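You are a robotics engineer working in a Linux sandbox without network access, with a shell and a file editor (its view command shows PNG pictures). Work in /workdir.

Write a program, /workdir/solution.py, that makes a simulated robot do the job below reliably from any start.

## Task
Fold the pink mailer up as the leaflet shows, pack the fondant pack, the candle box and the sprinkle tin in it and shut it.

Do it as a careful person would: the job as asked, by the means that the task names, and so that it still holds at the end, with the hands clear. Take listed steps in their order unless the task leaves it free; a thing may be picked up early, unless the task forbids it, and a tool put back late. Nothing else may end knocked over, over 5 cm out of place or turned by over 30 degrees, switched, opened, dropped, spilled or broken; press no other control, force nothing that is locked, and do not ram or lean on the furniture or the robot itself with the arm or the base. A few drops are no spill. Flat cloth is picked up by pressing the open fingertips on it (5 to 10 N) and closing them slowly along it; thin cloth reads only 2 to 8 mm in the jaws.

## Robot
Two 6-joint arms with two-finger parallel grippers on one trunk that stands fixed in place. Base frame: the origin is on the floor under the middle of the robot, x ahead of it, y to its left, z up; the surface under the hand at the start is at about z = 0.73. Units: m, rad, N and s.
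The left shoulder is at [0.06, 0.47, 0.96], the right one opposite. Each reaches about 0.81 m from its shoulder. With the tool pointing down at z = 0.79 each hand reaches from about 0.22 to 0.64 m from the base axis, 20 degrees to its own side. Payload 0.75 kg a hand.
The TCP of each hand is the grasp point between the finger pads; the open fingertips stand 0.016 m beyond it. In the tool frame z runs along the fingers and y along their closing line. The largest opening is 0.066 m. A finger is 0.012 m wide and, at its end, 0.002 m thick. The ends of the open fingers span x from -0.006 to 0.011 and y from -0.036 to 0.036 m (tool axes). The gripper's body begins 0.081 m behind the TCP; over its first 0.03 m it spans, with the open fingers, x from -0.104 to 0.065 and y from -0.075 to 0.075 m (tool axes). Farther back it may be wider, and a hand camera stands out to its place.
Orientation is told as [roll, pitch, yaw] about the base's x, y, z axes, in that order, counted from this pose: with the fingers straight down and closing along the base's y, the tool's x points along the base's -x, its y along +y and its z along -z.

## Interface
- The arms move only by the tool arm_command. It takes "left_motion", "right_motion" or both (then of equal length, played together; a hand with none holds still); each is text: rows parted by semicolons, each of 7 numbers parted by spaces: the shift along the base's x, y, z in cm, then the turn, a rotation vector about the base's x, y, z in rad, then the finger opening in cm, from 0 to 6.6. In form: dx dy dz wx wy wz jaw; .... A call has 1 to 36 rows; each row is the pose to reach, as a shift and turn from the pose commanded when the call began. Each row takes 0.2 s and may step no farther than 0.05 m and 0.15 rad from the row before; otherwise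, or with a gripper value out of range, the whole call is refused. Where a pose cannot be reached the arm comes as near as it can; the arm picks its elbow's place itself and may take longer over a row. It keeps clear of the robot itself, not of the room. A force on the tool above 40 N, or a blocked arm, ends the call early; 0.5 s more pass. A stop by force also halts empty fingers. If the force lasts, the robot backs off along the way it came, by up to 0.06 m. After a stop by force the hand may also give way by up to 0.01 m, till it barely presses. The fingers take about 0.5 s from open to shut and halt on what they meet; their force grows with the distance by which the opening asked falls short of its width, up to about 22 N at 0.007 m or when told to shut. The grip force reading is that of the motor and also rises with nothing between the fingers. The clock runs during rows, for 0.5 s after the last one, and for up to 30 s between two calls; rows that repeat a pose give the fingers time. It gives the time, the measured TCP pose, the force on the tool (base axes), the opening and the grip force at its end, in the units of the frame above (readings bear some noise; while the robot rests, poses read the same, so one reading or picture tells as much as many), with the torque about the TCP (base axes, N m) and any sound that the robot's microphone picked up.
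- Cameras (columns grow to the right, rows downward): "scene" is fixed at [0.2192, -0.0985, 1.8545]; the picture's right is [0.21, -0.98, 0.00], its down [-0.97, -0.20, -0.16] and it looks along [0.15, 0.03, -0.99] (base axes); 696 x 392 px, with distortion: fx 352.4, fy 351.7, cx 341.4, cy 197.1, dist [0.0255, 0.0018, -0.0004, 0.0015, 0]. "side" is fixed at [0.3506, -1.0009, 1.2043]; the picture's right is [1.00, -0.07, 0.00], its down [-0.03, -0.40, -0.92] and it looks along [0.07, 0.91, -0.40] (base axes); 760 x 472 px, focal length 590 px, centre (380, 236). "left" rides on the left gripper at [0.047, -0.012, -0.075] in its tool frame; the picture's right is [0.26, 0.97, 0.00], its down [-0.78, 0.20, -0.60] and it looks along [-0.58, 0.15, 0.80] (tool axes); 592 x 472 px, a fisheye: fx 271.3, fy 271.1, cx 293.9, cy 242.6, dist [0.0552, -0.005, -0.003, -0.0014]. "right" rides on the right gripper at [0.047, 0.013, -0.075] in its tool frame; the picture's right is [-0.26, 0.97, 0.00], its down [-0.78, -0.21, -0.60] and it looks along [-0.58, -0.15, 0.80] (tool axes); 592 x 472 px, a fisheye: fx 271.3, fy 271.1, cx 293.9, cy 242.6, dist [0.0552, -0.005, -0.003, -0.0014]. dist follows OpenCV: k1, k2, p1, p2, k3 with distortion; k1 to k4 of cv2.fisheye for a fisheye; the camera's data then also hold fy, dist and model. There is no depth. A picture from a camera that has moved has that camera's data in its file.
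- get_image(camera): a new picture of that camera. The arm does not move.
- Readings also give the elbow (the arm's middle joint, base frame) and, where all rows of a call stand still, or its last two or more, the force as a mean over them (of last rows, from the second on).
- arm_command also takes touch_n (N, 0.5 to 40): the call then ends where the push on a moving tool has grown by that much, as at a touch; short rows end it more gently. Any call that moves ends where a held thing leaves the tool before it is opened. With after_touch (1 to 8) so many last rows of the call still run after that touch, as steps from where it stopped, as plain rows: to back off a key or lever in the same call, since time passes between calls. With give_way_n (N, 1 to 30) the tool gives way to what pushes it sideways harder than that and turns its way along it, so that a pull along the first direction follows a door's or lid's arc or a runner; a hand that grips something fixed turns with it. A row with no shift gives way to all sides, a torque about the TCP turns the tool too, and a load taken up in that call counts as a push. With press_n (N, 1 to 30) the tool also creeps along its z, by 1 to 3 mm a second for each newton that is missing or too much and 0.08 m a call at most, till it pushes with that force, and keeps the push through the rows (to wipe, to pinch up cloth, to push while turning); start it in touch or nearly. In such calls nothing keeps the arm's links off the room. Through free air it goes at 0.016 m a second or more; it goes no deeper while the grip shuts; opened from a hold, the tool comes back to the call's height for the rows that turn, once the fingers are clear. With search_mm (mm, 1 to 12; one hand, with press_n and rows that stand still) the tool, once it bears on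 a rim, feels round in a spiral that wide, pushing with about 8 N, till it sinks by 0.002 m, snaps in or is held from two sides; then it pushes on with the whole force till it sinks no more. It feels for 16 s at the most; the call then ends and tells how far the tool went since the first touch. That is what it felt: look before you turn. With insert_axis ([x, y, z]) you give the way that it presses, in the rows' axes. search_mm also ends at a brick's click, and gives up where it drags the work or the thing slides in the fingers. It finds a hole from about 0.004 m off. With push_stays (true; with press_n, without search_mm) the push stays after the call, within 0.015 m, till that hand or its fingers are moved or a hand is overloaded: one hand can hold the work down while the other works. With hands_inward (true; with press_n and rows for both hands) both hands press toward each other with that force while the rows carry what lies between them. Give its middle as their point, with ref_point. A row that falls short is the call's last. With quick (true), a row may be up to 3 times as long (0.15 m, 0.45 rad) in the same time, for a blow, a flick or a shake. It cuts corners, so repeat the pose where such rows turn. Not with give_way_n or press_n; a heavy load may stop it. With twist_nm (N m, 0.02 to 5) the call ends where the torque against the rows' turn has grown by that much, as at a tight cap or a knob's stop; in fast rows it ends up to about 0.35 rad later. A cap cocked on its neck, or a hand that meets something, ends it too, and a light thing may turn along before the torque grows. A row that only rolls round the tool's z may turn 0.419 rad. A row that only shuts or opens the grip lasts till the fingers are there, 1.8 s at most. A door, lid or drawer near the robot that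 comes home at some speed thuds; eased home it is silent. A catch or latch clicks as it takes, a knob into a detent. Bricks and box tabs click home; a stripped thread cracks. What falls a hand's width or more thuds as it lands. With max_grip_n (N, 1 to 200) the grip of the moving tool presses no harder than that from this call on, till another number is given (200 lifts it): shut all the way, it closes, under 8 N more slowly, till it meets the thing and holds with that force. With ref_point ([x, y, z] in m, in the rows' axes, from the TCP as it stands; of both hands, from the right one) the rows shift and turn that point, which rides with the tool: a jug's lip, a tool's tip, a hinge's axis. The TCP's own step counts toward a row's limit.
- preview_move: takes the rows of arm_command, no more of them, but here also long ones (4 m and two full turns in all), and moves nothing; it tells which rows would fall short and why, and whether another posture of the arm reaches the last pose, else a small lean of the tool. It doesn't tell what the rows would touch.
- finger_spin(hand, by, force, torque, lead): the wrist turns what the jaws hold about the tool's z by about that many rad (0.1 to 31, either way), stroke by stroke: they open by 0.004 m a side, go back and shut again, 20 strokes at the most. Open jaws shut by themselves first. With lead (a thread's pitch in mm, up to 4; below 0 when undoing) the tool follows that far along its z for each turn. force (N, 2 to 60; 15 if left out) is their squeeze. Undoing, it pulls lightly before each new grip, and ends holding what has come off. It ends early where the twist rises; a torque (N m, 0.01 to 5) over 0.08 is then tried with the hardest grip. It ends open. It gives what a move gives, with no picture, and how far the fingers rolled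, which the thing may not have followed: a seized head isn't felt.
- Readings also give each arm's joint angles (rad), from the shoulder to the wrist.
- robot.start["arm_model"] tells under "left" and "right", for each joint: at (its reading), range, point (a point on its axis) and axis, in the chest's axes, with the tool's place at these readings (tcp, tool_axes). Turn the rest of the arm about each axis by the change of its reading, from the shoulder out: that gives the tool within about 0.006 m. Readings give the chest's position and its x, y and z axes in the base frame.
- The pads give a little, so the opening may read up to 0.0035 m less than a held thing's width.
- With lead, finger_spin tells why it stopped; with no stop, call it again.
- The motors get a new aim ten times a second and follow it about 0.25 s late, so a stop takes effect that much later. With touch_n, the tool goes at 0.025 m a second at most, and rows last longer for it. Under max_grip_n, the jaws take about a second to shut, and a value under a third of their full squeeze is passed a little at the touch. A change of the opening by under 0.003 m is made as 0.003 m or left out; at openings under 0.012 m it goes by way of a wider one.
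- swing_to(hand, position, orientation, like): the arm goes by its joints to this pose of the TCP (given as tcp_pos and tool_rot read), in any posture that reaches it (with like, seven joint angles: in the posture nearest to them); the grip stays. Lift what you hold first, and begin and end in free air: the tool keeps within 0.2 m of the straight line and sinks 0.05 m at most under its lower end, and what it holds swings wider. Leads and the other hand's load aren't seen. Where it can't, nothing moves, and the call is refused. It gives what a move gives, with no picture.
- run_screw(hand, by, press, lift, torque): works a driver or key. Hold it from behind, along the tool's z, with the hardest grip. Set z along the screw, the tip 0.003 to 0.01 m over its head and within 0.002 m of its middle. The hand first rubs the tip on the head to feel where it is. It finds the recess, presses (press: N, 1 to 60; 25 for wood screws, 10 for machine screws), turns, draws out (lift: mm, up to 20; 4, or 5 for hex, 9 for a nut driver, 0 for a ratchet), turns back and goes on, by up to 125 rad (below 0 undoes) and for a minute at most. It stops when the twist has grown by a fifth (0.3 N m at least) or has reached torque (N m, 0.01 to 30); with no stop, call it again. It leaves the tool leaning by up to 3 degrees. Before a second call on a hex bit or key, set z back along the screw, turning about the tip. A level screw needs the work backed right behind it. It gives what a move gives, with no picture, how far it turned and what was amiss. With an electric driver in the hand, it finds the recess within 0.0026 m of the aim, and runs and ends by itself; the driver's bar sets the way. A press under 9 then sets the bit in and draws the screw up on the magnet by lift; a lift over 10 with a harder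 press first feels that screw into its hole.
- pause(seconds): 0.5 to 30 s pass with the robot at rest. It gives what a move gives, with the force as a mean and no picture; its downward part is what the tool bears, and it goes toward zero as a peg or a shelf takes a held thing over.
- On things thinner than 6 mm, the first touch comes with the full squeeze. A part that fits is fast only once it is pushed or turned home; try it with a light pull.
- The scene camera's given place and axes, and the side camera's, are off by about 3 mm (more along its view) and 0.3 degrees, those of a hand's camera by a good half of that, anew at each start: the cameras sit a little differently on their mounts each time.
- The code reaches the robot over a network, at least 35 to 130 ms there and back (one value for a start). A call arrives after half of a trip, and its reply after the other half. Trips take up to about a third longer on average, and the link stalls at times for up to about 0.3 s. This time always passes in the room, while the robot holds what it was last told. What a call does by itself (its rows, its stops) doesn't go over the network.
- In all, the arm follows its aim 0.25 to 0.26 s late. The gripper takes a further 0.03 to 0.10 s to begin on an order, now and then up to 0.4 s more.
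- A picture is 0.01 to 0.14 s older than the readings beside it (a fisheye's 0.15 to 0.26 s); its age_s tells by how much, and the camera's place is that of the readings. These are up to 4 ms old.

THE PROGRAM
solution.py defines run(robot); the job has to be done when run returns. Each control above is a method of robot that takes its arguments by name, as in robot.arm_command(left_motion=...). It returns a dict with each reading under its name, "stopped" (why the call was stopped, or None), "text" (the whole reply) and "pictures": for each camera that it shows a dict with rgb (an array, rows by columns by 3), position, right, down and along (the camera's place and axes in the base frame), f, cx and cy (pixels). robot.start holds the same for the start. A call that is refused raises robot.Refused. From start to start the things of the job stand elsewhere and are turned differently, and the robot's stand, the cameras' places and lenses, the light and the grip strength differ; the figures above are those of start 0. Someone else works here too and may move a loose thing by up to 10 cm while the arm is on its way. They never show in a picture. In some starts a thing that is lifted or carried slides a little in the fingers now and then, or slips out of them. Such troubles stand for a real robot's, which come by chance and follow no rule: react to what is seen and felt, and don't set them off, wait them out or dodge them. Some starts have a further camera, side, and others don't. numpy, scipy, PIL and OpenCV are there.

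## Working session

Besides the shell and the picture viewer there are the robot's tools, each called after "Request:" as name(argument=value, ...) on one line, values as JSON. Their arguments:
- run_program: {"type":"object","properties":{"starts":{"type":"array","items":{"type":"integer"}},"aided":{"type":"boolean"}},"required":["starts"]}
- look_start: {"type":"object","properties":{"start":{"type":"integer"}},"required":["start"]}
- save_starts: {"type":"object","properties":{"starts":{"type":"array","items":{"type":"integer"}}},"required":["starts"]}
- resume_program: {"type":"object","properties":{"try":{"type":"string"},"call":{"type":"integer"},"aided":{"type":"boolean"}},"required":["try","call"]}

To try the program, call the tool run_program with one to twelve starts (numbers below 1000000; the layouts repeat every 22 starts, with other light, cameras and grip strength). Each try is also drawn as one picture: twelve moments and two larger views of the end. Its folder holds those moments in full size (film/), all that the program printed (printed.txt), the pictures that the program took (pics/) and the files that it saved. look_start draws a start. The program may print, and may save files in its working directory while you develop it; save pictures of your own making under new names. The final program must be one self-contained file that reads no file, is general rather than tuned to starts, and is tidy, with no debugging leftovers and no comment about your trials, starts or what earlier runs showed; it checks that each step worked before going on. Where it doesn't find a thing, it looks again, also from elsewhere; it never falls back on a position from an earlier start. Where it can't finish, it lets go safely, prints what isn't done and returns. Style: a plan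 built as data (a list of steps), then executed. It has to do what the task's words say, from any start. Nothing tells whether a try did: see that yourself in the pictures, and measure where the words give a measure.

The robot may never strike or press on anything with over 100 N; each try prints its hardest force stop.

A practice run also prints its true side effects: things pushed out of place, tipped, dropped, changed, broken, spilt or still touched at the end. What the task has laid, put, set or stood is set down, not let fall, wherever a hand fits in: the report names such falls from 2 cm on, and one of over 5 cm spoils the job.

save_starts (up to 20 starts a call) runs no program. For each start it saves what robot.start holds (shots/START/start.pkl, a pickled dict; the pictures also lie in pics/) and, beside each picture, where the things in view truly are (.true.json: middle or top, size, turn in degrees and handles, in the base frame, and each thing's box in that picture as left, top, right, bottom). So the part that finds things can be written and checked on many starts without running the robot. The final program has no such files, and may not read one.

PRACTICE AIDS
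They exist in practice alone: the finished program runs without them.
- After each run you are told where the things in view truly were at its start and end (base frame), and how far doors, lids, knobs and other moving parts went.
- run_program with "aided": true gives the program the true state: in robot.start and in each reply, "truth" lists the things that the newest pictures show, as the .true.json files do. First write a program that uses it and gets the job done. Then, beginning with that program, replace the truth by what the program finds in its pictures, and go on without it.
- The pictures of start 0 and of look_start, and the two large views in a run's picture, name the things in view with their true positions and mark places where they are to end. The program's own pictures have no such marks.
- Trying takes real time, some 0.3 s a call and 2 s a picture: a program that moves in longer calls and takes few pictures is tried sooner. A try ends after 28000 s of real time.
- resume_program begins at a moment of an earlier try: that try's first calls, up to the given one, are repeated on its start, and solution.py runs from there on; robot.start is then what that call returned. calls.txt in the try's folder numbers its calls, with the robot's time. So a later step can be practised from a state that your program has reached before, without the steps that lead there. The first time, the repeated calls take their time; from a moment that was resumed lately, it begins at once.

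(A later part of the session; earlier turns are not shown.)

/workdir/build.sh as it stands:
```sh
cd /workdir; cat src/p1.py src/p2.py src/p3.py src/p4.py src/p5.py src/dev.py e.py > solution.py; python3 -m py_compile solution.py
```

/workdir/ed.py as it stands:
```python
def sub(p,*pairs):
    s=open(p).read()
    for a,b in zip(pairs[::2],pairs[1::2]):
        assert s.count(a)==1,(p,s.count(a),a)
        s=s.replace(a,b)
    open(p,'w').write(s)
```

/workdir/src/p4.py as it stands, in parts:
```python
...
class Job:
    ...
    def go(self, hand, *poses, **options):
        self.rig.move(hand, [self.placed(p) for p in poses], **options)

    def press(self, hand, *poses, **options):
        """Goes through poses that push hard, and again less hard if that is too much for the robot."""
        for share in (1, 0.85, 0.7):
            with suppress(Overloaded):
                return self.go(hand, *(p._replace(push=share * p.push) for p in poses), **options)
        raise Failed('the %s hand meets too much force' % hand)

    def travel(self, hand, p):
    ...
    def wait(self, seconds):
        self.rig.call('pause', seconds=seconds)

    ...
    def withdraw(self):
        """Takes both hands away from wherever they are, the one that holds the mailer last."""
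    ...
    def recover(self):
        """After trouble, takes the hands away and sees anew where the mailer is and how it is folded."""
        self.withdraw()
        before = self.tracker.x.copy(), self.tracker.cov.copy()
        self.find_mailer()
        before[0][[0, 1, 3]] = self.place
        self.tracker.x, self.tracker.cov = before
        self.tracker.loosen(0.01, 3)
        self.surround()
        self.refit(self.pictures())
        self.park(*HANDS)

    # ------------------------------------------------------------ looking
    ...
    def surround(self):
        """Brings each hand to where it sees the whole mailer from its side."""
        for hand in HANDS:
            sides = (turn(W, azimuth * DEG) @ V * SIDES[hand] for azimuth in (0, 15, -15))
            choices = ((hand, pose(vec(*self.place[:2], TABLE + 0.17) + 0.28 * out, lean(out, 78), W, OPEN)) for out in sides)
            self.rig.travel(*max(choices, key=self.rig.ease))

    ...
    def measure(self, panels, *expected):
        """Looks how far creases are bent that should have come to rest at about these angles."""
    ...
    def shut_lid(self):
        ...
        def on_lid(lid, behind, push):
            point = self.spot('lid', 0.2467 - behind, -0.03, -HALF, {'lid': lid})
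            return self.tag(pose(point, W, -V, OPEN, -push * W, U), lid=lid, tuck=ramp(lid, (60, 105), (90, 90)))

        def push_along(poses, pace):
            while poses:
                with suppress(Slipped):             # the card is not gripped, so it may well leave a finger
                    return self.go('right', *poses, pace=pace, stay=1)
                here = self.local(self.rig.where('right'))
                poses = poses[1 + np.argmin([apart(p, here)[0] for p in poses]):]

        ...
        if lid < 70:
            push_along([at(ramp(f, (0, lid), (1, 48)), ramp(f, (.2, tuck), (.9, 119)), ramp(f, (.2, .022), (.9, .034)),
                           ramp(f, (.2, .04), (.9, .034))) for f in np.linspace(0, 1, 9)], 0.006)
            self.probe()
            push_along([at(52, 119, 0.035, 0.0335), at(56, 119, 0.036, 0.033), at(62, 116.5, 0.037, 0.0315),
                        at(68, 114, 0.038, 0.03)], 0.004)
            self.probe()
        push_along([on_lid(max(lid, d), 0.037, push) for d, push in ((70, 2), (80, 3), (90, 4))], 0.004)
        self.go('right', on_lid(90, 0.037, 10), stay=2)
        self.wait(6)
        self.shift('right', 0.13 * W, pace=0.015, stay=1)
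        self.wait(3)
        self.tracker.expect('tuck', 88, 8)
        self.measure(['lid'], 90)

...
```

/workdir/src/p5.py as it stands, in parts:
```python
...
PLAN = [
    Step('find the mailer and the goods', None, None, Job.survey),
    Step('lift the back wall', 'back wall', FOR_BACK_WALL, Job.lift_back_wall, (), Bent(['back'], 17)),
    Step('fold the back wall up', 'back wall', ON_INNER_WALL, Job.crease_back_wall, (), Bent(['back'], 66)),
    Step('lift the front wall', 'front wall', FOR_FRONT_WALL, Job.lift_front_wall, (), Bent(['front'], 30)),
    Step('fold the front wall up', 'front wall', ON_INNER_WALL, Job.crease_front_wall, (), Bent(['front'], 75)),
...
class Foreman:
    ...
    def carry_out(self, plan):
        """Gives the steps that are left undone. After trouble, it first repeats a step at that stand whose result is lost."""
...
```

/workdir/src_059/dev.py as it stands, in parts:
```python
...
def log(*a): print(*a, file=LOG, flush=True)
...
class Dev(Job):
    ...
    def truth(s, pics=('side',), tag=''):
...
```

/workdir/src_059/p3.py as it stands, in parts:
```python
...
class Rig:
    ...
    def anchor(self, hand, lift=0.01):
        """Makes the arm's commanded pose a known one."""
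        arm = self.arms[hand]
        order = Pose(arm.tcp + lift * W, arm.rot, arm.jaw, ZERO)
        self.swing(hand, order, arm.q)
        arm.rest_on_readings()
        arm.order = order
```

```bash
cd /workdir && cat src/p3.py && cat src/dev.py
```

```text
# ---------------------------------------------------------------- moving

Pose = namedtuple('Pose', 'tip rot jaw push')


def pose(point, wrist, eye, jaw=0.0, push=ZERO, finger=None):
    """A hand's pose. With finger, the fingertip on that side is at the point, otherwise the middle of both."""
    rot = tool_axes(wrist, eye)
    if finger is not None:
        point = point - rot[:, 1] * np.sign(rot[:, 1] @ finger) * jaw / 2
    return Pose(point, rot, jaw, push)


def between(a, b, count):
    """So many poses from just after a up to b."""
    rotation = to_rotvec(b.rot @ a.rot.T)
    return [Pose(a.tip + f * (b.tip - a.tip), from_rotvec(f * rotation) @ a.rot, a.jaw + f * (b.jaw - a.jaw),
                 a.push + f * (b.push - a.push)) for f in np.arange(1, count + 1) / count]


def moved(p, by):
    return p._replace(tip=p.tip + by)


def apart(a, b):
    return np.linalg.norm(b.tip - a.tip), np.linalg.norm(to_rotvec(b.rot @ a.rot.T))


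def other(hand):
    return HANDS[1 - HANDS.index(hand)]


def block(middle, half, yaw=0.0):
    """The planes (normal, offset) round an upright box."""
    normals = np.tile(np.vstack([np.eye(3), -np.eye(3)]) @ turn(W, yaw).T, (2, 1))
    return np.c_[normals, normals @ middle + np.tile(half, 4)]


def gaps(blocks, balls):
    """How far each block is from the nearest of the balls (x, y, z, radius)."""
    return ((blocks[..., :3] @ balls[:, :3].T - blocks[..., 3:]).max(1) - balls[:, 3]).min(1)


class Arm:
    """One arm. It is led in true places; its orders make up for the joints' offsets, sag, friction and softness."""
    STIFFNESS = vec(75, 185, 210, 80, 120, 20)

    def __init__(self, name, start, tracker):
        self.name, self.tracker = name, tracker
        self.chain = Chain(start['arm_model'][name], np.array(start['chest position']))
        self.read(start)
        self.jaw, self.slack = self.gap, np.zeros((2, 6))
        self.load = np.zeros((0, 4))            # what it holds, as balls in the tool frame
        self.rest_on_readings()

    def read(self, reply):
        self.tcp = np.array(reply[self.name + '_tcp_pos'])
        self.rot = Rotation.from_euler('xyz', reply[self.name + '_tool_rot']).as_matrix() @ DOWN
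        self.q = self.chain.inverse(self.tcp, self.rot, np.array(reply[self.name + '_joint angles'])[Chain.JOINTS], 1e-3, 2)
        self.gap, self.squeeze = reply[self.name + '_finger_gap'], reply[self.name + '_finger_force']
        self.force = np.array(reply[self.name + '_ft_force'])  # DEV

    def rest_on_readings(self):
        self.order = Pose(self.tcp, self.rot, self.jaw, ZERO)
        self.aim, self.push = self.q.copy(), ZERO
        self.heading = np.zeros(6)

    @property
    def offsets(self):
        return self.tracker.x[self.tracker.offsets[self.name]]

    def pose_at(self, q):
        tcp, rot = self.chain.forward(q + self.offsets)
        return Pose(tcp + rot @ TIP, rot, self.jaw, self.push)

    def next_order(self, goal):
        q = self.chain.inverse(goal.tip - goal.rot @ TIP, goal.rot, self.aim + self.offsets) - self.offsets
        self.heading = np.clip(self.heading + (q - self.aim) / 0.0015, -1, 1)
        self.aim, self.jaw, self.push = q, goal.jaw, goal.push
        points = self.chain.joints(q)[2]
        reach = np.linalg.norm((points[4] - points[1])[:2])
        friction = (vec(.0055, .003 + .022 * reach, .0065, .002, .002, .002) + self.slack[1]) * self.heading
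        sag = vec(0, -.04 * reach, -.008, 0, 0, 0) + self.slack[0]
        load = self.chain.jacobian(q)[2].T @ np.r_[goal.push, np.cross(goal.rot @ TIP, goal.push)] / self.STIFFNESS
        return Pose(*self.chain.forward(q + friction + sag + load), goal.jaw, ZERO)

    def learn(self, gain):
        """Puts what the free arm is off its aim down to sag and friction, half each."""
        miss = gain / 2 * np.clip(self.aim - self.q, -0.012, 0.012) * (abs(self.heading) > 0.9)
        self.slack = np.clip(self.slack + (miss, miss * self.heading), -0.012, 0.012)


class Room:
    """What one arm has to keep clear of. The arms are taken as balls, all else as convex blocks."""
    FINGER = np.array([(.004, .003, .011, .007), (.005, .006, -.002, .01), (.006, .009, -.018, .014), (.005, .012, -.038, .02),
                       (.003, .012, -.062, .027)])
    BODY = np.array([(0, y, -.096, .03) for y in (-.055, -.02, .02, .055)] + [
        (.044, 0, -.082, .034), (-.05, 0, -.105, .033), (-.082, 0, -.105, .033), (0, 0, -.14, .045), (0, 0, -.19, .045)])
    PLATE = block((0, 0, 0.8), (0.18, 0.6, 0.035))      # that the arms stand on
    FIXED = [PLATE, block((0.5, 0, 0.6), (1, 1.5, TABLE - 0.6)), block((0.9, 0, 0.7), (0.22, 1, 0.3)),
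             block((0.06, 0.47, 0.9), (0.08, 0.08, 0.08)), block((0.06, -0.47, 0.9), (0.08, 0.08, 0.08))]

    def __init__(self, rig, hand, jaw, place=None):
        self.arm, self.jaw, mate = rig.arms[hand], jaw, rig.arms[other(hand)]
        self.mate = self.balls(mate, mate.q + mate.offsets, mate.gap)
        rots, shifts, _ = BLANK.place(rig.tracker.moved_to(place))
        normals = BLANK.planes[..., :3] @ rots.transpose(0, 2, 1)
        panels = np.dstack([normals, BLANK.planes[..., 3] + np.einsum('pij,pj->pi', normals, shifts)])
        self.blocks = np.array([*panels, *self.FIXED, *rig.obstacles])

    def balls(self, arm, q, jaw):
        tcp, rot, joints, _ = arm.chain.joints(q)
        finger = self.FINGER + (0, jaw / 2, 0, 0)
        hand = np.vstack([finger, finger * (1, -1, 1, 1), self.BODY, arm.load])
        forearm = np.c_[np.linspace(joints[2], joints[4], 8), [0.04] * 8]
        return np.vstack([np.c_[hand[:, :3] @ rot.T + tcp, hand[:, 3]], forearm])

    def clearances(self, q):
        """From each block, and from the other arm."""
        balls = self.balls(self.arm, q, self.jaw)
        mate = np.linalg.norm(self.mate[:, None, :3] - balls[:, :3], axis=2) - self.mate[:, 3:]
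        return np.r_[gaps(self.blocks, balls), (mate - balls[:, 3]).min() - 0.03]

    def ease(self, p):
        """How far (about in m) a pose is from the arm's limits and, but for the fingers, from the mailer and the plate."""
        chain = self.arm.chain
        q = chain.posture(p.tip - p.rot @ TIP, p.rot)
        if q is None:
            return -1
        joints, blocks = chain.joints(q)[2], self.blocks[:len(BLANK.names) + 1]
        return min(0.6 - np.linalg.norm(joints[4] - joints[1]), 0.2 * np.min(abs(chain.limits.T - q)), 0.1 * abs(q[4]),
                   gaps(blocks, self.balls(self.arm, q, p.jaw)[2 * len(self.FINGER):]).min())

    def route(self, start, goal):
        """A short chain of postures with free ways between them."""
        def free(a, b):
            return all(np.all(self.clearances(q) > need) for q in np.linspace(a, b, 2 + int(abs(b - a).max() / 0.03))[1:-1])

        need = np.minimum(self.clearances(start), self.clearances(goal)).clip(max=0.025) - 0.003
        if free(start, goal):
            return [start, goal]
        chance = np.random.default_rng(0)
        spread = vec(.5, .5, .5, .3, .4, .3) * chance.random((600, 1))
        stops = start + (goal - start) * chance.random((600, 1)) + spread * chance.standard_normal((600, 6))
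        low, high = self.arm.chain.limits.T
        stops = [q for q in stops if np.all((q > low + 0.1) & (q < high - 0.1)) and q[4] > 0.3]
        stops = [q for q in stops if self.clearances(q).min() > 0.03]
        stops.sort(key=lambda q: np.linalg.norm(q - start) + np.linalg.norm(q - goal))
        firsts, lasts = [], []
        for q in stops:
            from_start, to_goal = free(start, q), free(q, goal)
            if from_start and to_goal:
                return [start, q, goal]
            for a, b in [(q, b) for b in lasts[:8] if from_start] + [(a, q) for a in firsts[:8] if to_goal]:
                if free(a, b):
                    return [start, a, b, goal]
            firsts, lasts = firsts + [q] * from_start, lasts + [q] * to_goal
        raise Failed('no free way for the arm')


class Rig:
    """The robot, with the tracker that keeps its hands and the blank in one frame."""

    def __init__(self, robot):
        self.robot, self.tracker, self.obstacles, self.clicks = robot, Tracker(), [], 0
        self.arms = {hand: Arm(hand, robot.start, self.tracker) for hand in HANDS}

    def call(self, control, **arguments):
        try:
            reply = getattr(self.robot, control)(**arguments)
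        except self.robot.Refused as refusal:
            raise Failed('%s was refused: %s' % (control, refusal)) from None
        if 'left_tcp_pos' in reply:
            for arm in self.arms.values():
                arm.read(reply)
        self.clicks += sum(line.count('click') for line in reply.get('text', '').splitlines() if line.startswith('heard'))
        return reply

    def view(self, camera):
        return View(camera, self.call('get_image', camera=camera)['pictures'][camera], self.arms.get(camera))

    def where(self, hand):
        return self.arms[hand].pose_at(self.arms[hand].q)

    def goal(self, hand):
        return self.arms[hand].pose_at(self.arms[hand].aim)

    def move(self, hand, goals, pace=0.04, stay=0, free=False, **options):
        """Goes through the poses, by pace metres a row. A move through free air also trims the arm's bias."""
        arm, last, orders = self.arms[hand], self.goal(hand), []
        order = arm.order
        for goal in goals:
            shift, angle = apart(last, goal)
            rows = max(shift / pace, angle / 0.13, np.linalg.norm(goal.push - last.push) / 3, 0.5)
            for step in between(last, goal, math.ceil(rows)):
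                previous, order = order, arm.next_order(step)
                shift, angle = apart(previous, order)
                orders += between(previous, order, math.ceil(max(shift / 0.049, angle / 0.148, 0.5)))
            last = goal
        orders += [order] * stay
        while orders:
            rows = []
            while orders and len(rows) < 36 and apart(arm.order, orders[0])[1] < 2.6:
                order = orders.pop(0)
                rows.append(np.r_[100 * (order.tip - arm.order.tip), to_rotvec(order.rot @ arm.order.rot.T),
                                  np.clip(100 * order.jaw, 0, 6.6)])
            motion = ';'.join(' '.join('%.4f' % value for value in row) for row in rows)
            reply = self.call('arm_command', **{hand + '_motion': motion}, **options)
            arm.order = order
            if reply['stopped'] or 'out of reach' in reply['text']:
                arm.rest_on_readings()
                why = reply['stopped'] or 'out of reach'
                kind = Slipped if 'left the tool' in why else Overloaded if 'force' in why else Failed
                raise kind('the %s arm stopped short (%s)' % (hand, why))
        if free:
            arm.learn(0.5)
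        self.tracker.arm_moved(hand)

    def trim(self, hand, tolerance=0.0015):
        """Takes out what the tip, standing free, is still off its goal."""
        arm, goal = self.arms[hand], self.goal(hand)
        for _ in range(4):
            if apart(self.where(hand), goal)[0] > tolerance:
                arm.learn(0.5)
                arm.aim = arm.q.copy()
                self.move(hand, [goal], stay=1)

    def travel(self, hand, goal):
        """Goes through free air to a pose, round whatever is in the way."""
        arm = self.arms[hand]
        q = arm.chain.posture(goal.tip - goal.rot @ TIP, goal.rot)
        if q is None:
            raise Failed('the %s arm cannot reach %s' % (hand, goal.tip.round(2)))
        stops = Room(self, hand, max(arm.jaw, goal.jaw)).route(arm.aim + arm.offsets, q)
        path = []
        for a, b in zip(stops, stops[1:]):
            leg = [arm.pose_at(q - arm.offsets)._replace(jaw=goal.jaw, push=ZERO) for q in np.linspace(a, b, 2 + int(abs(b - a).max() / 0.11))]
            if a[4] * b[4] < 0:                 # the wrist passes through straight, which only a swing does smoothly
                self.move(hand, path)
                arm.aim, path, leg = b - arm.offsets, [], leg[-1:] * 2
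                self.swing(hand, arm.next_order(leg[0]._replace(jaw=arm.jaw)), arm.aim)
            path += leg[1:]
        self.move(hand, path, stay=2, free=True)

    def swing(self, hand, order, like):
        self.call('swing_to', hand=hand, position=list(order.tip), like=list(np.insert(like, 2, 0)),
                  orientation=list(Rotation.from_matrix(order.rot @ DOWN).as_euler('xyz')))
        self.arms[hand].order = order

    def ease(self, choice, place=None):
        """How easy a choice of a hand and its poses is, up to 0.02, with the mailer where it is or at a place."""
        hand, *poses = choice
        room = Room(self, hand, OPEN, place)
        return min(0.02, *map(room.ease, poses))

    def anchor(self, hand, lift=0.01):
        """Makes the arm's commanded pose a known one."""
        arm = self.arms[hand]
        order = Pose(arm.tcp + lift * W, arm.rot, arm.jaw, ZERO)
        self.swing(hand, order, arm.q)
        arm.rest_on_readings()
        arm.order = order


# ---------------------------------------------------------------- dev harness
import pickle, os, traceback
np.set_printoptions(precision=1, suppress=True, linewidth=200)
LOG = open('log.txt', 'w')
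def log(*a): print(*a, file=LOG, flush=True)
TRUE = {'front': 'front wall', 'back': 'back wall', 'lid': 'lid', 'tuck': 'tuck flap'}
for _s in HANDS: TRUE.update({_s + ' front ear': _s + ' front ear', _s + ' back ear': _s + ' back ear', _s + ' wing': _s + ' lid wing', _s + ' outer': _s + ' outer wall', _s + ' top': _s + ' wall top', _s + ' inner': _s + ' inner wall'})
def short(n): return ''.join(w[0] for w in n.split()) if ' ' in n else n
SEEN = set()
HOLDS = [None] + [s.hold for s in PLAN]
class DevRig(Rig):
    n = 0; verbose = False; time = 0
    def call(s, control, **a):
        r = Rig.call(s, control, **a); s.n += 1; s.time = r.get('time_s') or s.time
        if control == 'get_image':
            for t in r.get('truth', []): s.T[t['name'].replace('pink mailer ', '')] = t; s.fresh.add(t['name'].replace('pink mailer ', ''))
        elif 'left_ft_force' in r:
            s.trace.append(dict(n=s.n, control=control, time=s.time, x=s.tracker.x.copy(), **{h: dict(q=a.q, aim=a.aim, push=a.push, force=a.force, gap=a.gap, grip=a.squeeze) for h, a in s.arms.items()}))
            f = max(np.linalg.norm(r[h + '_ft_force']) for h in HANDS)
            if f > 37 and f > getattr(s, 'top', 0) + 2: log('   FORCE', s.n, [np.array(r[h + '_ft_force']).round() for h in HANDS]); s.top = f
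        for l in r.get('text', '').split('\n'):
            k = l.split(':')[0].strip()
            if l.strip() and not k.startswith(('left_', 'right_', 'left joints', 'right joints', 'time_s', 'chest', 'truth', 'stops so far')) and l[:25] not in SEEN and control != 'get_image':
                if not l.startswith(('ok', 'done', 'moved')): log('   TEXT', s.n, l[:160])
                if not any(w in l.lower() for w in ('click', 'thud', 'sound', 'heard', 'stop')): SEEN.add(l[:25])
        return r
    def view(s, camera):
        v = Rig.view(s, camera); arm = s.arms.get(camera)
        s.saved.append(dict(n=s.n, camera=camera, picture={**v.picture, 'rgb': cv2.imencode('.png', v.rgb)[1]}, arm=arm and dict(q=arm.q, tcp=arm.tcp, rot=arm.rot, gap=arm.gap), x=s.tracker.x.copy(), cov=s.tracker.cov.copy(), T={k: t for k, t in s.T.items() if k in s.fresh}))
        return v
class Dev(Job):
    watch = ()
    def __init__(s, robot, state=None):
        if isinstance(state, (list, tuple)):
            def when(p): return [float(l.split()[1]) for l in open('/workdir/runs/' + p.split('/')[0] + '/calls.txt') if l.split()[0] == p.split('/s')[1][:-4]][0]
            state = min(state, key=lambda p: abs(when(p) - robot.start['time_s'])); log('from', state)
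        s.source = state
        if state:
            S = pickle.load(open('/workdir/runs/' + state, 'rb')); robot.start['arm_model'] = S['model']; robot.start.setdefault('chest position', S['chest'])
            for k, v in S['read'].items(): robot.start.setdefault(k, v)
        Job.__init__(s, robot); r = s.rig; r.__class__ = DevRig; r.T = {}; r.fresh = set(); r.saved = []; r.trace = []; s.start = robot.start; s.boss = DevForeman(s); s.said = {}
        if state:
            s.tracker.x[:], s.tracker.cov = S['x'], S['cov']; r.n = S['n']; r.T = S['T']; s.__dict__.update(S['job']); s.holding = HOLDS[S.get('holding', 0)]; s.boss.stand = S.get('stand'); s.note_obstacles(); s.said = {}
            for h in HANDS: r.arms[h].__dict__.update(S['arms'][h]); r.arms[h].order = Pose(*r.arms[h].order)
    def mark(s, name):
        r = s.rig
        pickle.dump(dict(model=s.start['arm_model'], chest=s.start['chest position'], read={k: v for k, v in s.start.items() if k.startswith(('left_', 'right_'))}, x=s.tracker.x, cov=s.tracker.cov, n=r.n, T=r.T,
                         job={k: v for k, v in s.__dict__.items() if k not in ('rig', 'tracker', 'start', 'boss', 'holding', 'source')}, holding=HOLDS.index(s.holding), stand=s.boss.stand,
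                         arms={h: {k: tuple(v) if k == 'order' else v for k, v in a.__dict__.items() if k not in ('tracker', 'chain')} for h, a in r.arms.items()}), open('s%d.pkl' % r.n, 'wb'))
        log('== s%d t=%.0f' % (r.n, r.time), name); r.top = 0
    def truth(s, pics=('side',), tag=''):
        r = s.rig; r.fresh = set()
        if not r.T: return
        for c in pics:
            try: r.call('get_image', camera=c)
            except Failed: r.call('get_image', camera='scene')
        out = []; m = r.T.get('pink mailer')
        def say(k, v, tol, text):
            if k in r.fresh and np.abs(np.subtract(v, s.said.get(k, 0))).max() > tol: out.append(text); s.said[k] = v
        if m: say('pink mailer', [*m['centre'][:2], m['yaw'] / 500, m['tilt'] / 100], .003, '(%.3f %.3f %d%s)' % (*m['centre'][:2], m['yaw'] + 90, ' tilt %d' % m['tilt'] if m['tilt'] else ''))
        for n, t in TRUE.items():
            if t in r.T: say(t, r.T[t]['now'], 3.5, '%s=%.0f' % (short(n), r.T[t]['now']))
        for n in (*GOODS, 'goods board'):
            if n in r.T and m:
                c = np.array(r.T[n]['centre']); l = turn(W, -(m['yaw'] + 90) * DEG) @ (c - (*m['centre'][:2], TABLE)); inside = abs(l[0]) < .06 and abs(l[1]) < .095
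                s.said.setdefault(n, c)
                say(n, c, .003, '%s %s%s yaw %d tilt %d' % (n[:4], 'IN' * int(inside), ((l if inside else c) * 1000).round(), r.T[n].get('yaw', 0) - (m['yaw'] + 90) * inside, r.T[n].get('tilt', 0)))
        if out: log('   TRUE' + tag, ' '.join(out))
    def compare(s, what, fit=None):
        r = s.rig; m = r.T.get('pink mailer'); x = s.tracker.x; e = ''
        if m and 'pink mailer' in r.fresh:
            d = np.r_[(x[:2] - m['centre'][:2]) * 1000, (x[3] / DEG - m['yaw'] + 90) % 360 - 180]
            e = (str(d) if abs(d).max() > 11 or abs(d[2]) > 4 else '') + ' ' + ' '.join('%s %.0f/%.0f' % (short(n), s.tracker.angle(n), r.T[t]['now']) for n, t in TRUE.items() if t in r.fresh and (abs(s.tracker.angle(n) - r.T[t]['now']) > (11 if n.endswith('ear') else 6) and not (n.split()[-1] in ('top', 'inner', 'ear') and r.T[n.split()[0] + ' wall top']['now'] > 70) or n in s.watch))
        if e.strip() or fit and (fit.hits < 1.5 * fit.misses or fit.hits < 20): log('   %s@%d' % (what, r.n), '%d/%d' % fit if fit else '', e)
    def look(s, *cameras):
        s.rig.fresh = set(); fit = Job.look(s, *cameras); s.compare('look ' + '+'.join(c[0] for c in cameras), fit); return fit
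    def measure(s, panels, *a):
        s.rig.fresh = set(); got = Job.measure(s, panels, *a); w = s.watch; s.watch = (*w, *panels); s.compare('measure'); s.watch = w
        if not s.rig.T: log('   measure', *('%s %.0f' % (short(p), s.tracker.angle(p)) for p in panels))
        return got
    def find_mailer(s, *a):
        s.rig.fresh = set(); Job.find_mailer(s, *a); s.compare('find')
    def sight(s, view, name):
        p = Job.sight(s, view, name); t = s.rig.T.get(name)
        if s.board is not None: log('   sight', name[:4], view.camera[0], None if p is None else (np.r_[(p[:2] - t['centre'][:2]) * 1000, (p[2] / DEG - t.get('yaw', 0) + 90) % 180 - 90] if t else (p * (1000, 1000, 1 / DEG)).round()))
        return p
    split = 0
    def go(s, hand, *poses, **o):
        if s.split and len(poses) > s.split:
            for k in range(0, len(poses), s.split): Job.go(s, hand, *poses[k:k + s.split], **o); s.show(hand); s.truth(('side', 'scene', hand), '@part')
            return
        Job.go(s, hand, *poses, **o)
        if s.rig.verbose and (np.any(poses[-1].push) or o.get('pace', 1) < .015): s.show(hand)
    def show(s, hand):
        w, g = s.local(s.rig.where(hand)), s.local(s.rig.goal(hand)); a = s.rig.arms[hand]
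        log('   ', hand[0], (w.tip * 1000).round(0), 'err', (w.tip - g.tip) * 1000, 'F', (turn(W, -s.tracker.x[3]) @ a.force).round(0), 'gap %.1f' % (a.gap * 1000), 'grip', a.squeeze)
    def wait(s, t):
        Job.wait(s, t); s.truth(tag='@wait')
    def probe(s, hand='right'):
        s.truth(tag='@probe')
        if s.rig.verbose: s.show(hand)
    def drag(s, *a): log('   drag', (np.array(a) * 1000).round()); Job.drag(s, *a); s.truth(())
    def swivel(s, a): log('   swivel'); Job.swivel(s, a); s.truth()
    def carry(s, p): log('   carry', (p * (1000, 1000, 1 / DEG)).round()); Job.carry(s, p); s.truth()
class Stop(Exception): pass
class DevForeman(Foreman):
    fails = 0; most = 99
    def do(s, step, *a):
        j = s.job; j.mark('%d %s' % (PLAN.index(step), step.name))
        try: Foreman.do(s, step, *a)
        except (Failed, j.rig.robot.Refused) as e:
            log('   FAILED@%d' % j.rig.n, str(e)[:200], [f.name + ':%d' % f.lineno for f in traceback.extract_tb(e.__traceback__)[2:-1] if f.name not in ('go', 'move', 'call')][-3:]); j.truth(('side', 'scene')); s.fails += 1
            if s.fails > s.most: raise Stop()
            raise
        j.truth()
def run(robot):
    j = Dev(robot, STATE)
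    try: script(j); j.mark('end')
    except Stop: log('STOP')
    except Failed as e: log('FAILED', e, traceback.format_exc().split('\n')[-6:-2:2])
    except Exception: log(traceback.format_exc()[-900:])
    finally: pickle.dump(j.rig.saved, open('views.pkl', 'wb')); pickle.dump(j.rig.trace, open('trace.pkl', 'wb'))
```

```bash
cd /workdir && for d in runs/058_* runs/059_*; do echo "$d: $(awk '/23 shut the lid/{f=1} f' $d/log.txt | grep -E 'TRUE@wait|FAILED|TEXT' | sed 's/  */ /g' | cut -c1-70 | tr '\n' '|')"; done 2>/dev/null | cut -c1-330
```

```text
runs/058_start0:  TRUE@wait lid=91 tuck=89| TRUE@wait fond IN[ 18. -31. 12.] yaw 0 tilt 0|
runs/058_start1:  TRUE@wait lid=91 tuck=89|
runs/058_start10:  TRUE@wait lid=91 tuck=88|
runs/058_start12:  TRUE@wait lid=91 tuck=88|
runs/058_start13:  TRUE@wait lid=91 tuck=88|
runs/058_start16:  TRUE@wait lid=91 tuck=89|
runs/058_start19:  TEXT 685 stopped in row 19 (right hand): the held thing left the tool| TRUE@wait (0.334 -0.185 -7) lid=86 tuck=94 cand IN[ 5. 33. 11.] yaw 1| TRUE@wait lid=77 tuck=100| FAILED@698 the card is not bent far enough []| TRUE@wait lid=91 tuck=88|
runs/058_start20:  TRUE@wait lid=90 tuck=89|
runs/058_start21:  TRUE@wait lid=91 tuck=88|
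runs/058_start6:  TRUE@wait lid=91 tuck=89|
runs/058_start7:  TEXT 620 stopped in row 20 (right hand): the held thing left the tool| TRUE@wait (0.338 -0.180 -10) lid=86 tuck=94 cand IN[ 5. 32. 11.] yaw | TRUE@wait lid=78 tuck=100| FAILED@636 the card is not bent far enough []| TRUE@wait lid=91 tuck=88|
runs/058_start8:  TRUE@wait lid=89 tuck=91 spri IN[16. 1. 28.] yaw 100 tilt 0| TRUE@wait lid=79 tuck=99| FAILED@583 the card is not bent far enough []| TRUE@wait lid=91 tuck=88|
runs/059_start112:  TRUE@wait lid=91 tuck=88|
runs/059_start113:  TRUE@wait lid=91 tuck=88|
runs/059_start114: 
runs/059_start115: 
runs/059_start119:  TRUE@wait lid=91 tuck=88|
runs/059_start121:  TRUE@wait lid=91 tuck=88|
runs/059_start124:  TRUE@wait lid=91 tuck=88|
runs/059_start125:  TRUE@wait lid=91 tuck=88|
runs/059_start126:  TRUE@wait lid=91 tuck=88|
runs/059_start127:  TEXT 603 stopped in row 20 (right hand): the held thing left the tool| TRUE@wait (0.321 -0.177 -8) lid=89 tuck=91 cand IN[ 9. 35. 11.] yaw 0| FAILED@627 the card is not bent far enough []| TRUE@wait lid=91 tuck=88|
runs/059_start128:  TRUE@wait lid=91 tuck=88|
runs/059_start129:  TRUE@wait lid=91 tuck=88|
```

```bash
cd /workdir && cat src/p1.py | sed -n 1,130p; cat tr.py
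```

```text
"""Folds the pink mailer up, packs the three goods in it and shuts it.

Places on the mailer are given in its own frame: u towards the lid, v to its left, w up from the table.
"""
import math
from collections import Counter, namedtuple
from contextlib import suppress
from functools import cached_property, partial

import cv2
import numpy as np
from scipy.ndimage import map_coordinates
from scipy.spatial.transform import Rotation

DEG = math.pi / 180
TABLE = 0.730
HALF = 0.0014                                   # half the card's thickness
OPEN = 0.066
TIP = np.array([0.004, 0, 0.016])               # midway between the fingertips, in the tool frame
DOWN = np.diag([-1.0, 1, -1])
U, V, W = np.eye(3)
ZERO = np.zeros(3)
HANDS = ('left', 'right')

Good = namedtuple('Good', 'length width hues saturation lean')      # lean: of the hand that carries it
GOODS = {'candle box': Good(0.085, 0.045, (195, 235), 0.25, 25), 'fondant pack': Good(0.075, 0.046, (68, 125), 0.22, 26),
         'sprinkle tin': Good(0.05, 0.05, (39, 58), 0.46, 32)}
GOODS_HEIGHT = 0.017
BOARD = np.array([0.065, 0.14, 0.008])          # half the width and length, and the height, of the board under the goods


class Failed(Exception):
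    """A step could not be brought about."""


class Missed(Failed):
    """A step's motions went as planned and left the hand free, but the card is not as it should be."""


class Slipped(Failed):
    """A motion ended because what was between the fingers left them."""


class Overloaded(Failed):
    """A motion ended because the force on the hand passed the robot's limit."""


# ---------------------------------------------------------------- geometry

def vec(*values):
    return np.array(values, float)


def unit(v):
    return np.asarray(v, float) / np.linalg.norm(v)


def cos_sin(degrees):
    return math.cos(degrees * DEG), math.sin(degrees * DEG)


def turn(axis, angle):
    """The rotation about a unit axis."""
    k = np.array([[0, -axis[2], axis[1]], [axis[2], 0, -axis[0]], [-axis[1], axis[0], 0]])
    return np.eye(3) + math.sin(angle) * k + (1 - math.cos(angle)) * k @ k


def from_rotvec(v):
    return Rotation.from_rotvec(v).as_matrix()


def to_rotvec(rot):
    return Rotation.from_matrix(rot).as_rotvec()


def nearest_rotation(columns):
    a, _, b = np.linalg.svd(np.array(columns, float).T)
    return a @ b


def lean(towards, degrees):
    """The direction that leans from the vertical towards a level one."""
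    c, s = cos_sin(degrees)
    return c * W + s * unit(towards)


def tool_axes(wrist, eye):
    """The tool's orientation with the wrist, and the camera, to these sides of the fingertips."""
    z = -unit(wrist)
    x = unit(eye - z * (eye @ z))
    return np.c_[x, np.cross(z, x), z]


# ---------------------------------------------------------------- the blank

def blank_panels():
    """Name: (parent, a point of the crease, its axis, outline), as the blank lies flat."""
    def box(u0, u1, v0, v1):
        return [(u0, v0), (u1, v0), (u1, v1), (u0, v1)]

    def corner(v, first):
        return [(0.292 + 0.022 * c, v + 0.022 * s) for c, s in (cos_sin(first + 30 * k) for k in range(4))]

    ear = np.array([(.0625, .09), (.0625, .141), (.066, .145), (.114, .145), (.128, .12), (.1305, .09)])
    wing = np.array([(.135, .082), (.139, .102), (.148, .117), (.162, .131), (.183, .146), (.218, .146), (.24, .082)])
    inner = np.array([(-.0565, .173), (.0565, .173), (.054, .2445), (-.054, .2445)])
    tuck = [(.2467, -.078)] + corner(-.056, -90) + corner(.056, 0) + [(.2467, .078)]
    panels = {'base': (None, ZERO, V, box(-.059, .059, -.093, .093)),
              'front': ('base', -.059 * U, V, box(-.132, -.059, -.09, .09)),
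              'back': ('base', .059 * U, -V, box(.059, .132, -.09, .09)),
              'lid': ('back', .132 * U, -V, box(.132, .2467, -.082, .082)),
              'tuck': ('lid', .2467 * U, -V, tuck)}
    for side, s in (('left', 1), ('right', -1)):
        panels.update({
            side + ' front ear': ('front', s * .09 * V, s * U, ear * (-1, s)),
            side + ' back ear': ('back', s * .09 * V, s * U, ear * (1, s)),
            side + ' wing': ('lid', s * .082 * V, s * U, wing * (1, s)),
            side + ' outer': ('base', s * .093 * V, s * U, box(-.0598, .0598, s * .093, s * .1663)),
            side + ' top': (side + ' outer', s * .1663 * V, s * U, box(-.0565, .0565, s * .1663, s * .173)),
            side + ' inner': (side + ' top', s * .173 * V, s * U, inner * (1, s))})
    return panels


class Blank:
    """The blank as jointed slabs. Its state is x, y, z, yaw, pitch, roll and the angle of each crease."""

    def __init__(self):
        self.panels = blank_panels()
        self.names = list(self.panels)
        self.index = {name: 5 + k for k, name in enumerate(self.names) if k}
"""tr.py RUN step hand : tip of a hand in the (tracked) mailer frame for the calls of a step (first try); optional call range"""
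import sys,re,glob,pickle
from off import *
exec(open('/workdir/src/p3.py').read())
def rows(d,step,hand,rng=None):
    T=pickle.load(open(d+'/trace.pkl','rb')); model=pickle.load(open(sorted(glob.glob(d+'/s*.pkl'))[0],'rb'))['model']; ch=Chain(model[hand],vec(0,0,.96)); t=Tracker()
    marks=[(int(a),int(b) if b else 99) for a,b in re.findall(r'== s(\d+) t=\d+ (\d+)?',open(d+'/log.txt').read())]+[(9999,99)]
    k=[i for i,m in enumerate(marks) if m[1]==step]
    if not k: return
    lo,hi=rng or (marks[k[0]][0],marks[k[0]+1][0])
    for r in T:
        if lo<r['n']<=hi:
            x=r['x']; R=turn(W,-x[3]); o=[]
            for q in (r[hand]['q'],r[hand]['aim']):
                p,rot=ch.forward(q+x[t.offsets[hand]]); o.append(R@(p+rot@TIP-vec(x[0],x[1],TABLE))*1000)
            yield r['n'],o[0],o[0]-o[1],R@r[hand]['push'],R@r[hand]['force'],r[hand]['gap']*1000
if __name__=='__main__':
    for d in sorted(glob.glob('/workdir/runs/%s'%sys.argv[1])):
        print('#',d[-12:]); last=None
        for n,p,e,push,f,gap in rows(d,int(sys.argv[2]),sys.argv[3],tuple(map(int,sys.argv[4:6]))):
            if last is None or abs(p-last).max()>.8: print(' ',n,p.round(),'err',e,'push',push.round(),'F',f.round(),'gap %.0f'%gap); last=p
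```

```bash
cd /workdir && cat e.py; grep -n '==' runs/059_start127/log.txt | tail -8; OMP_NUM_THREADS=1 python3 tr.py 059_start127 23 right; OMP_NUM_THREADS=1 python3 tr.py 059_start128 23 right; ls runs | tail -12
```

```text
STATE = '059_start114/s503.pkl'
def script(j):
    j.boss.most = 4; j.said = {}
    log('undone', [s.name for s in j.boss.carry_out(PLAN[21:23])]); j.truth(('side', 'scene'))
115:== s551 t=1178 21 fold the left wing
120:== s563 t=1209 21 fold the left wing
125:== s574 t=1234 22 fold the right wing
129:== s592 t=1282 23 shut the lid
136:== s620 t=1336 24 see that it stays shut
138:== s629 t=1376 23 shut the lid
142:== s652 t=1421 24 see that it stays shut
144:== s669 t=1461 end
# 059_start127
  593 [  20. -156.  122.] err [ 4.2 -1.9 -1. ] push [0. 0. 0.] F [-4.  2.  2.] gap 0
  594 [ -27. -327.  199.] err [-1.9  2.4 -0.8] push [0. 0. 0.] F [-1.  1. -6.] gap 66
  598 [ -26. -327.  200.] err [-0.7  2.5 -0. ] push [0. 0. 0.] F [ 0.  0. -3.] gap 66
  600 [ 80. -30. 223.] err [-0.8 -0.3 -0.7] push [0. 0. 0.] F [-13.  -9.  -2.] gap 60
  602 [ 48. -30. 185.] err [-0.5  0.1 -0.6] push [0. 0. 0.] F [13.  9. -1.] gap 60
  603 [-19. -30. 126.] err [-3.5  0.4  1.1] push [0. 0. 0.] F [-1. -1.  2.] gap 37
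  605 [-27. -27. 103.] err [1.1 2.9 5.8] push [0. 0. 0.] F [-1. -2.  4.] gap 38
  607 [-50. -29.  81.] err [1.  1.4 4.1] push [ 0.  0. -4.] F [2. 2. 5.] gap 66
  608 [-52. -32.  76.] err [-1.5 -1.6 -1.1] push [  0.   0. -10.] F [3. 3. 4.] gap 66
  611 [-49. -26. 216.] err [1.4 4.  8.8] push [0. 0. 0.] F [-0. -2. -5.] gap 66
# 059_start128
  578 [  17. -155.  124.] err [ 1.6 -1.2  0.3] push [0. 0. 0.] F [-2.  0.  0.] gap 0
  579 [ -22. -331.  200.] err [-1.4  0.1 -0.1] push [0. 0. 0.] F [ 0. -1. -5.] gap 66
  583 [ -21. -331.  201.] err [-0.3  0.4  0.9] push [0. 0. 0.] F [ 1. -1. -4.] gap 66
  585 [ -19. -332.  201.] err [0.1 0.4 1.2] push [0. 0. 0.] F [ 1. -1. -2.] gap 66
  591 [ 81. -29. 224.] err [-2.   0.9 -0.2] push [0. 0. 0.] F [-12.  -8.  -1.] gap 60
  593 [ 49. -30. 185.] err [-0.8  0.1 -1.4] push [0. 0. 0.] F [12.  9. -0.] gap 60
  594 [ 49. -30. 186.] err [-0.6 -0.2 -0.4] push [0. 0. 0.] F [ 5.  3. -4.] gap 60
  595 [-17. -30. 129.] err [-0.5 -0.2  4.5] push [0. 0. 0.] F [1. 3. 4.] gap 38
  597 [-29. -28.  99.] err [-0.1  1.5  2.5] push [0. 0. 0.] F [-0.  0.  7.] gap 39
  599 [-49. -31.  76.] err [ 1.8 -1.3 -0.8] push [ 0.  0. -4.] F [3. 1. 6.] gap 66
  600 [-51. -33.  72.] err [-0.1 -2.6 -4.7] push [  0.   0. -10.] F [0. 1. 9.] gap 66
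  603 [-52. -31. 207.] err [-0.9 -0.9  0.1] push [0. 0. 0.] F [ 0. -0. -5.] gap 66
059_start126
059_start127
059_start128
059_start129
060_start115
061_start115
062_start115
063_start115
064_start115
065_start114
066_start114
067_start114
```

```bash
cd /workdir && grep -H 'stopped' runs/05[89]_*/log.txt | sed 's/runs\///; s/\/log.txt//' | cut -c1-170; OMP_NUM_THREADS=1 python3 tr.py 058_start19 23 right;  OMP_NUM_THREADS=1 python3 tr.py 058_start8 23 right; OMP_NUM_THREADS=1 python3 tr.py 058_start7 23 right
```

```text
058_start1:   TEXT 96 stopped in row 10 (left hand): the force on the tool passed its limit at 40 N (the readings are from after the stop); the commanded pose is now the 
058_start1:   FAILED@96 the left arm stopped short (stopped in row 10 (left hand): the force on the tool passed its limit at 40 N (the readings are from after the stop); 
058_start1:   TEXT 525 stopped in row 11 (right hand): the force on the tool passed its limit at 40 N (the readings are from after the stop); the commanded pose is now th
058_start1:   FAILED@525 the right arm stopped short (stopped in row 11 (right hand): the force on the tool passed its limit at 40 N (the readings are from after the stop
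058_start19:   FAILED@227 the left arm stopped short (out of reach) ['hold_flap:1066', 'press_on:1058']
058_start19:   FAILED@246 the left arm stopped short (out of reach) ['hold_flap:1066', 'press_on:1058']
058_start19:   FAILED@265 the left arm stopped short (out of reach) ['hold_flap:1066', 'press_on:1058']
058_start19:   TEXT 685 stopped in row 19 (right hand): the held thing left the tool; the commanded pose is now the measured one
058_start7:   TEXT 620 stopped in row 20 (right hand): the held thing left the tool; the commanded pose is now the measured one
059_start114:   FAILED@550 the left arm stopped short (out of reach) ['crease_wing:1563']
059_start114:   FAILED@597 the left arm stopped short (out of reach) ['crease_wing:1563']
059_start114:   FAILED@633 the left arm stopped short (out of reach) ['crease_wing:1563']
059_start114:   FAILED@663 the left arm stopped short (out of reach) ['crease_wing:1563']
059_start114:   FAILED@693 the left arm stopped short (out of reach) ['crease_wing:1563']
059_start114:   FAILED@729 the left arm stopped short (out of reach) ['crease_wing:1563']
059_start115:   TEXT 316 stopped in row 6 (right hand): the force on the tool passed its limit at 60 N (the readings are from after the stop); the commanded pose is now t
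059_start115:   FAILED@316 the right arm stopped short (stopped in row 6 (right hand): the force on the tool passed its limit at 60 N (the readings are from after the sto
059_start115:   TEXT 350 stopped in row 8 (right hand): the force on the tool passed its limit at 63 N (the readings are from after the stop); the commanded pose is now t
059_start115:   FAILED@350 the right arm stopped short (stopped in row 8 (right hand): the force on the tool passed its limit at 63 N (the readings are from after the sto
059_start115:   TEXT 384 stopped in row 8 (right hand): the force on the tool passed its limit at 46 N (the readings are from after the stop); the commanded pose is now t
059_start115:   FAILED@384 the right arm stopped short (stopped in row 8 (right hand): the force on the tool passed its limit at 46 N (the readings are from after the sto
059_start115:   TEXT 418 stopped in row 8 (right hand): the force on the tool passed its limit at 58 N (the readings are from after the stop); the commanded pose is now t
059_start115:   FAILED@418 the right arm stopped short (stopped in row 8 (right hand): the force on the tool passed its limit at 58 N (the readings are from after the sto
059_start115:   TEXT 452 stopped in row 8 (right hand): the force on the tool passed its limit at 57 N (the readings are from after the stop); the commanded pose is now t
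059_start115:   FAILED@452 the right arm stopped short (stopped in row 8 (right hand): the force on the tool passed its limit at 57 N (the readings are from after the sto
059_start115:   TEXT 486 stopped in row 8 (right hand): the force on the tool passed its limit at 69 N (the readings are from after the stop); the commanded pose is now t
059_start115:   FAILED@486 the right arm stopped short (stopped in row 8 (right hand): the force on the tool passed its limit at 69 N (the readings are from after the sto
059_start127:   TEXT 603 stopped in row 20 (right hand): the held thing left the tool; the commanded pose is now the measured one
# /058_start19
  668 [  17. -155.  123.] err [ 1.3 -0.3 -0.7] push [0. 0. 0.] F [-4.  2.  4.] gap 0
  669 [ -33. -324.  200.] err [-1.6  0.2 -0. ] push [0. 0. 0.] F [ 2.  0. -3.] gap 66
  676 [ -32. -324.  201.] err [-0.7  0.2  0.9] push [0. 0. 0.] F [ 3. -0. -2.] gap 66
  681 [ 82. -29. 223.] err [-1.9  1.2 -0.8] push [0. 0. 0.] F [-15.  -9.  -3.] gap 60
  683 [ 50. -31. 183.] err [-0.7 -1.4 -3.4] push [0. 0. 0.] F [13. 10. -2.] gap 60
  684 [ 50. -30. 187.] err [0.1 0.1 0.1] push [0. 0. 0.] F [-1. -0. -5.] gap 60
  685 [-18. -30. 128.] err [-2.7  0.3  2.8] push [0. 0. 0.] F [-2. -2.  1.] gap 37
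  687 [-26. -26. 104.] err [1.7 4.  6.5] push [0. 0. 0.] F [0. 1. 5.] gap 40
  689 [-49. -28.  81.] err [0.7 2.3 3.6] push [ 0.  0. -4.] F [1. 0. 5.] gap 66
  690 [-52. -30.  79.] err [ 0.2 -0.1  1.4] push [  0.   0. -12.] F [6. 4. 0.] gap 66
  693 [-52. -27. 213.] err [0.4 3.3 5.8] push [0. 0. 0.] F [-0. -1. -5.] gap 66
  694 [-51. -26. 215.] err [1.3 4.  7. ] push [0. 0. 0.] F [ 0.  0. -4.] gap 66
# s/058_start8
  558 [  18. -156.  125.] err [ 2.1 -2.4 -0. ] push [0. 0. 0.] F [-3.  2.  3.] gap 0
  559 [ -33. -328.  199.] err [-1.9 -0.3 -0.8] push [0. 0. 0.] F [ 0. -2. -6.] gap 66
  563 [ -32. -328.  200.] err [-1.  -0.3 -0. ] push [0. 0. 0.] F [ 1. -1. -4.] gap 66
  565 [ 82. -31. 225.] err [-1.1 -1.5  1. ] push [0. 0. 0.] F [-15.  -9.  -2.] gap 60
  567 [ 51. -31. 185.] err [ 0.1 -1.3 -1.1] push [0. 0. 0.] F [14.  9. -2.] gap 60
  568 [ 49. -30. 185.] err [-1.2 -0.1 -1. ] push [0. 0. 0.] F [-5. -4. -3.] gap 60
  569 [ 50. -30. 187.] err [-0.9  0.3  0.8] push [0. 0. 0.] F [-12.  -7.  -1.] gap 60
  570 [-16. -27. 128.] err [-1.2  3.3  2.1] push [0. 0. 0.] F [3. 5. 3.] gap 37
  572 [-27. -26. 101.] err [0.1 3.8 3. ] push [0. 0. 0.] F [-1.  1.  8.] gap 38
  574 [-49. -29.  77.] err [ 1.3  1.  -0.3] push [ 0.  0. -4.] F [2. 1. 6.] gap 66
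  575 [-51. -31.  75.] err [ 0.7 -0.7 -2.5] push [  0.   0. -12.] F [3. 0. 6.] gap 66
  578 [-54. -29. 206.] err [-1.7  0.6 -1.4] push [0. 0. 0.] F [ 1. -0. -5.] gap 66
  579 [-54. -29. 207.] err [-1.6  1.2 -0.5] push [0. 0. 0.] F [ 2.  0. -5.] gap 66
# s/058_start7
  598 [  17. -158.  122.] err [ 2.5 -3.8 -1.3] push [0. 0. 0.] F [-2.  2.  3.] gap 0
  599 [ -17. -326.  200.] err [-0.6 -0.6 -0. ] push [0. 0. 0.] F [ 1. -1. -6.] gap 66
  603 [ -16. -326.  201.] err [ 0.2 -0.5  0.9] push [0. 0. 0.] F [ 1. -1. -3.] gap 66
  605 [ -15. -326.  201.] err [ 0.6 -0.4  1.3] push [0. 0. 0.] F [ 1. -0. -3.] gap 66
  612 [ -15. -326.  202.] err [ 1.4 -0.3  2.2] push [0. 0. 0.] F [ 0. -1. -3.] gap 66
  617 [ 83. -27. 222.] err [-0.7  2.7 -1.9] push [0. 0. 0.] F [-15. -10.  -3.] gap 60
  619 [ 49. -29. 187.] err [-0.6  1.2 -0.4] push [0. 0. 0.] F [14. 10. -1.] gap 60
  620 [-21. -31. 125.] err [-4.2 -1.4  0.1] push [0. 0. 0.] F [-1. -1.  1.] gap 38
  622 [-27. -28. 103.] err [1.8 1.8 6.4] push [0. 0. 0.] F [-0.  0.  8.] gap 39
  624 [-52. -28.  80.] err [-0.9  2.3  3.1] push [ 0.  0. -4.] F [1. 2. 5.] gap 66
  625 [-54. -30.  78.] err [-0.9 -0.4  1.4] push [  0.   0. -12.] F [3. 1. 4.] gap 66
  628 [-55. -27. 210.] err [-1.7  3.   3.9] push [0. 0. 0.] F [ 1. -1. -6.] gap 66
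  629 [-54. -26. 211.] err [-1.5  3.5  4.7] push [0. 0. 0.] F [ 1.  1. -4.] gap 66
```

```bash
cd /workdir && python3 - <<'E'
from ed import sub
sub('src/p4.py',
'''                return self.go(hand, *(p._replace(push=share * p.push) for p in poses), **options)
''','''                return self.go(hand, *(p._replace(push=share * p.push) for p in poses), **options)
            self.rig.anchor(hand, 0.004)
''',
'''                    return self.go('right', *poses, pace=pace, stay=1)
''','''                    return self.go('right', *poses, pace=pace, stay=1)
                self.rig.anchor('right', 0.006)
''',
'''        self.go('right', on_lid(90, 0.037, 10), stay=2)
''','''        self.press('right', on_lid(90, 0.037, 15), stay=2)
''',
'''        self.surround()
        self.measure(['lid'], 90)
''','''        self.surround()
        self.wait(8)
        self.measure(['lid'], 90)
''')
E
cat > e.py <<'E'
STATE = '059_start127/s592.pkl'
def script(j):
    j.boss.most = 4; j.said = {}
    log('undone', [s.name for s in j.boss.carry_out(PLAN[23:])]); j.withdraw(); j.truth(('side', 'scene'))
E
bash build.sh
```

```text
(no output)
```

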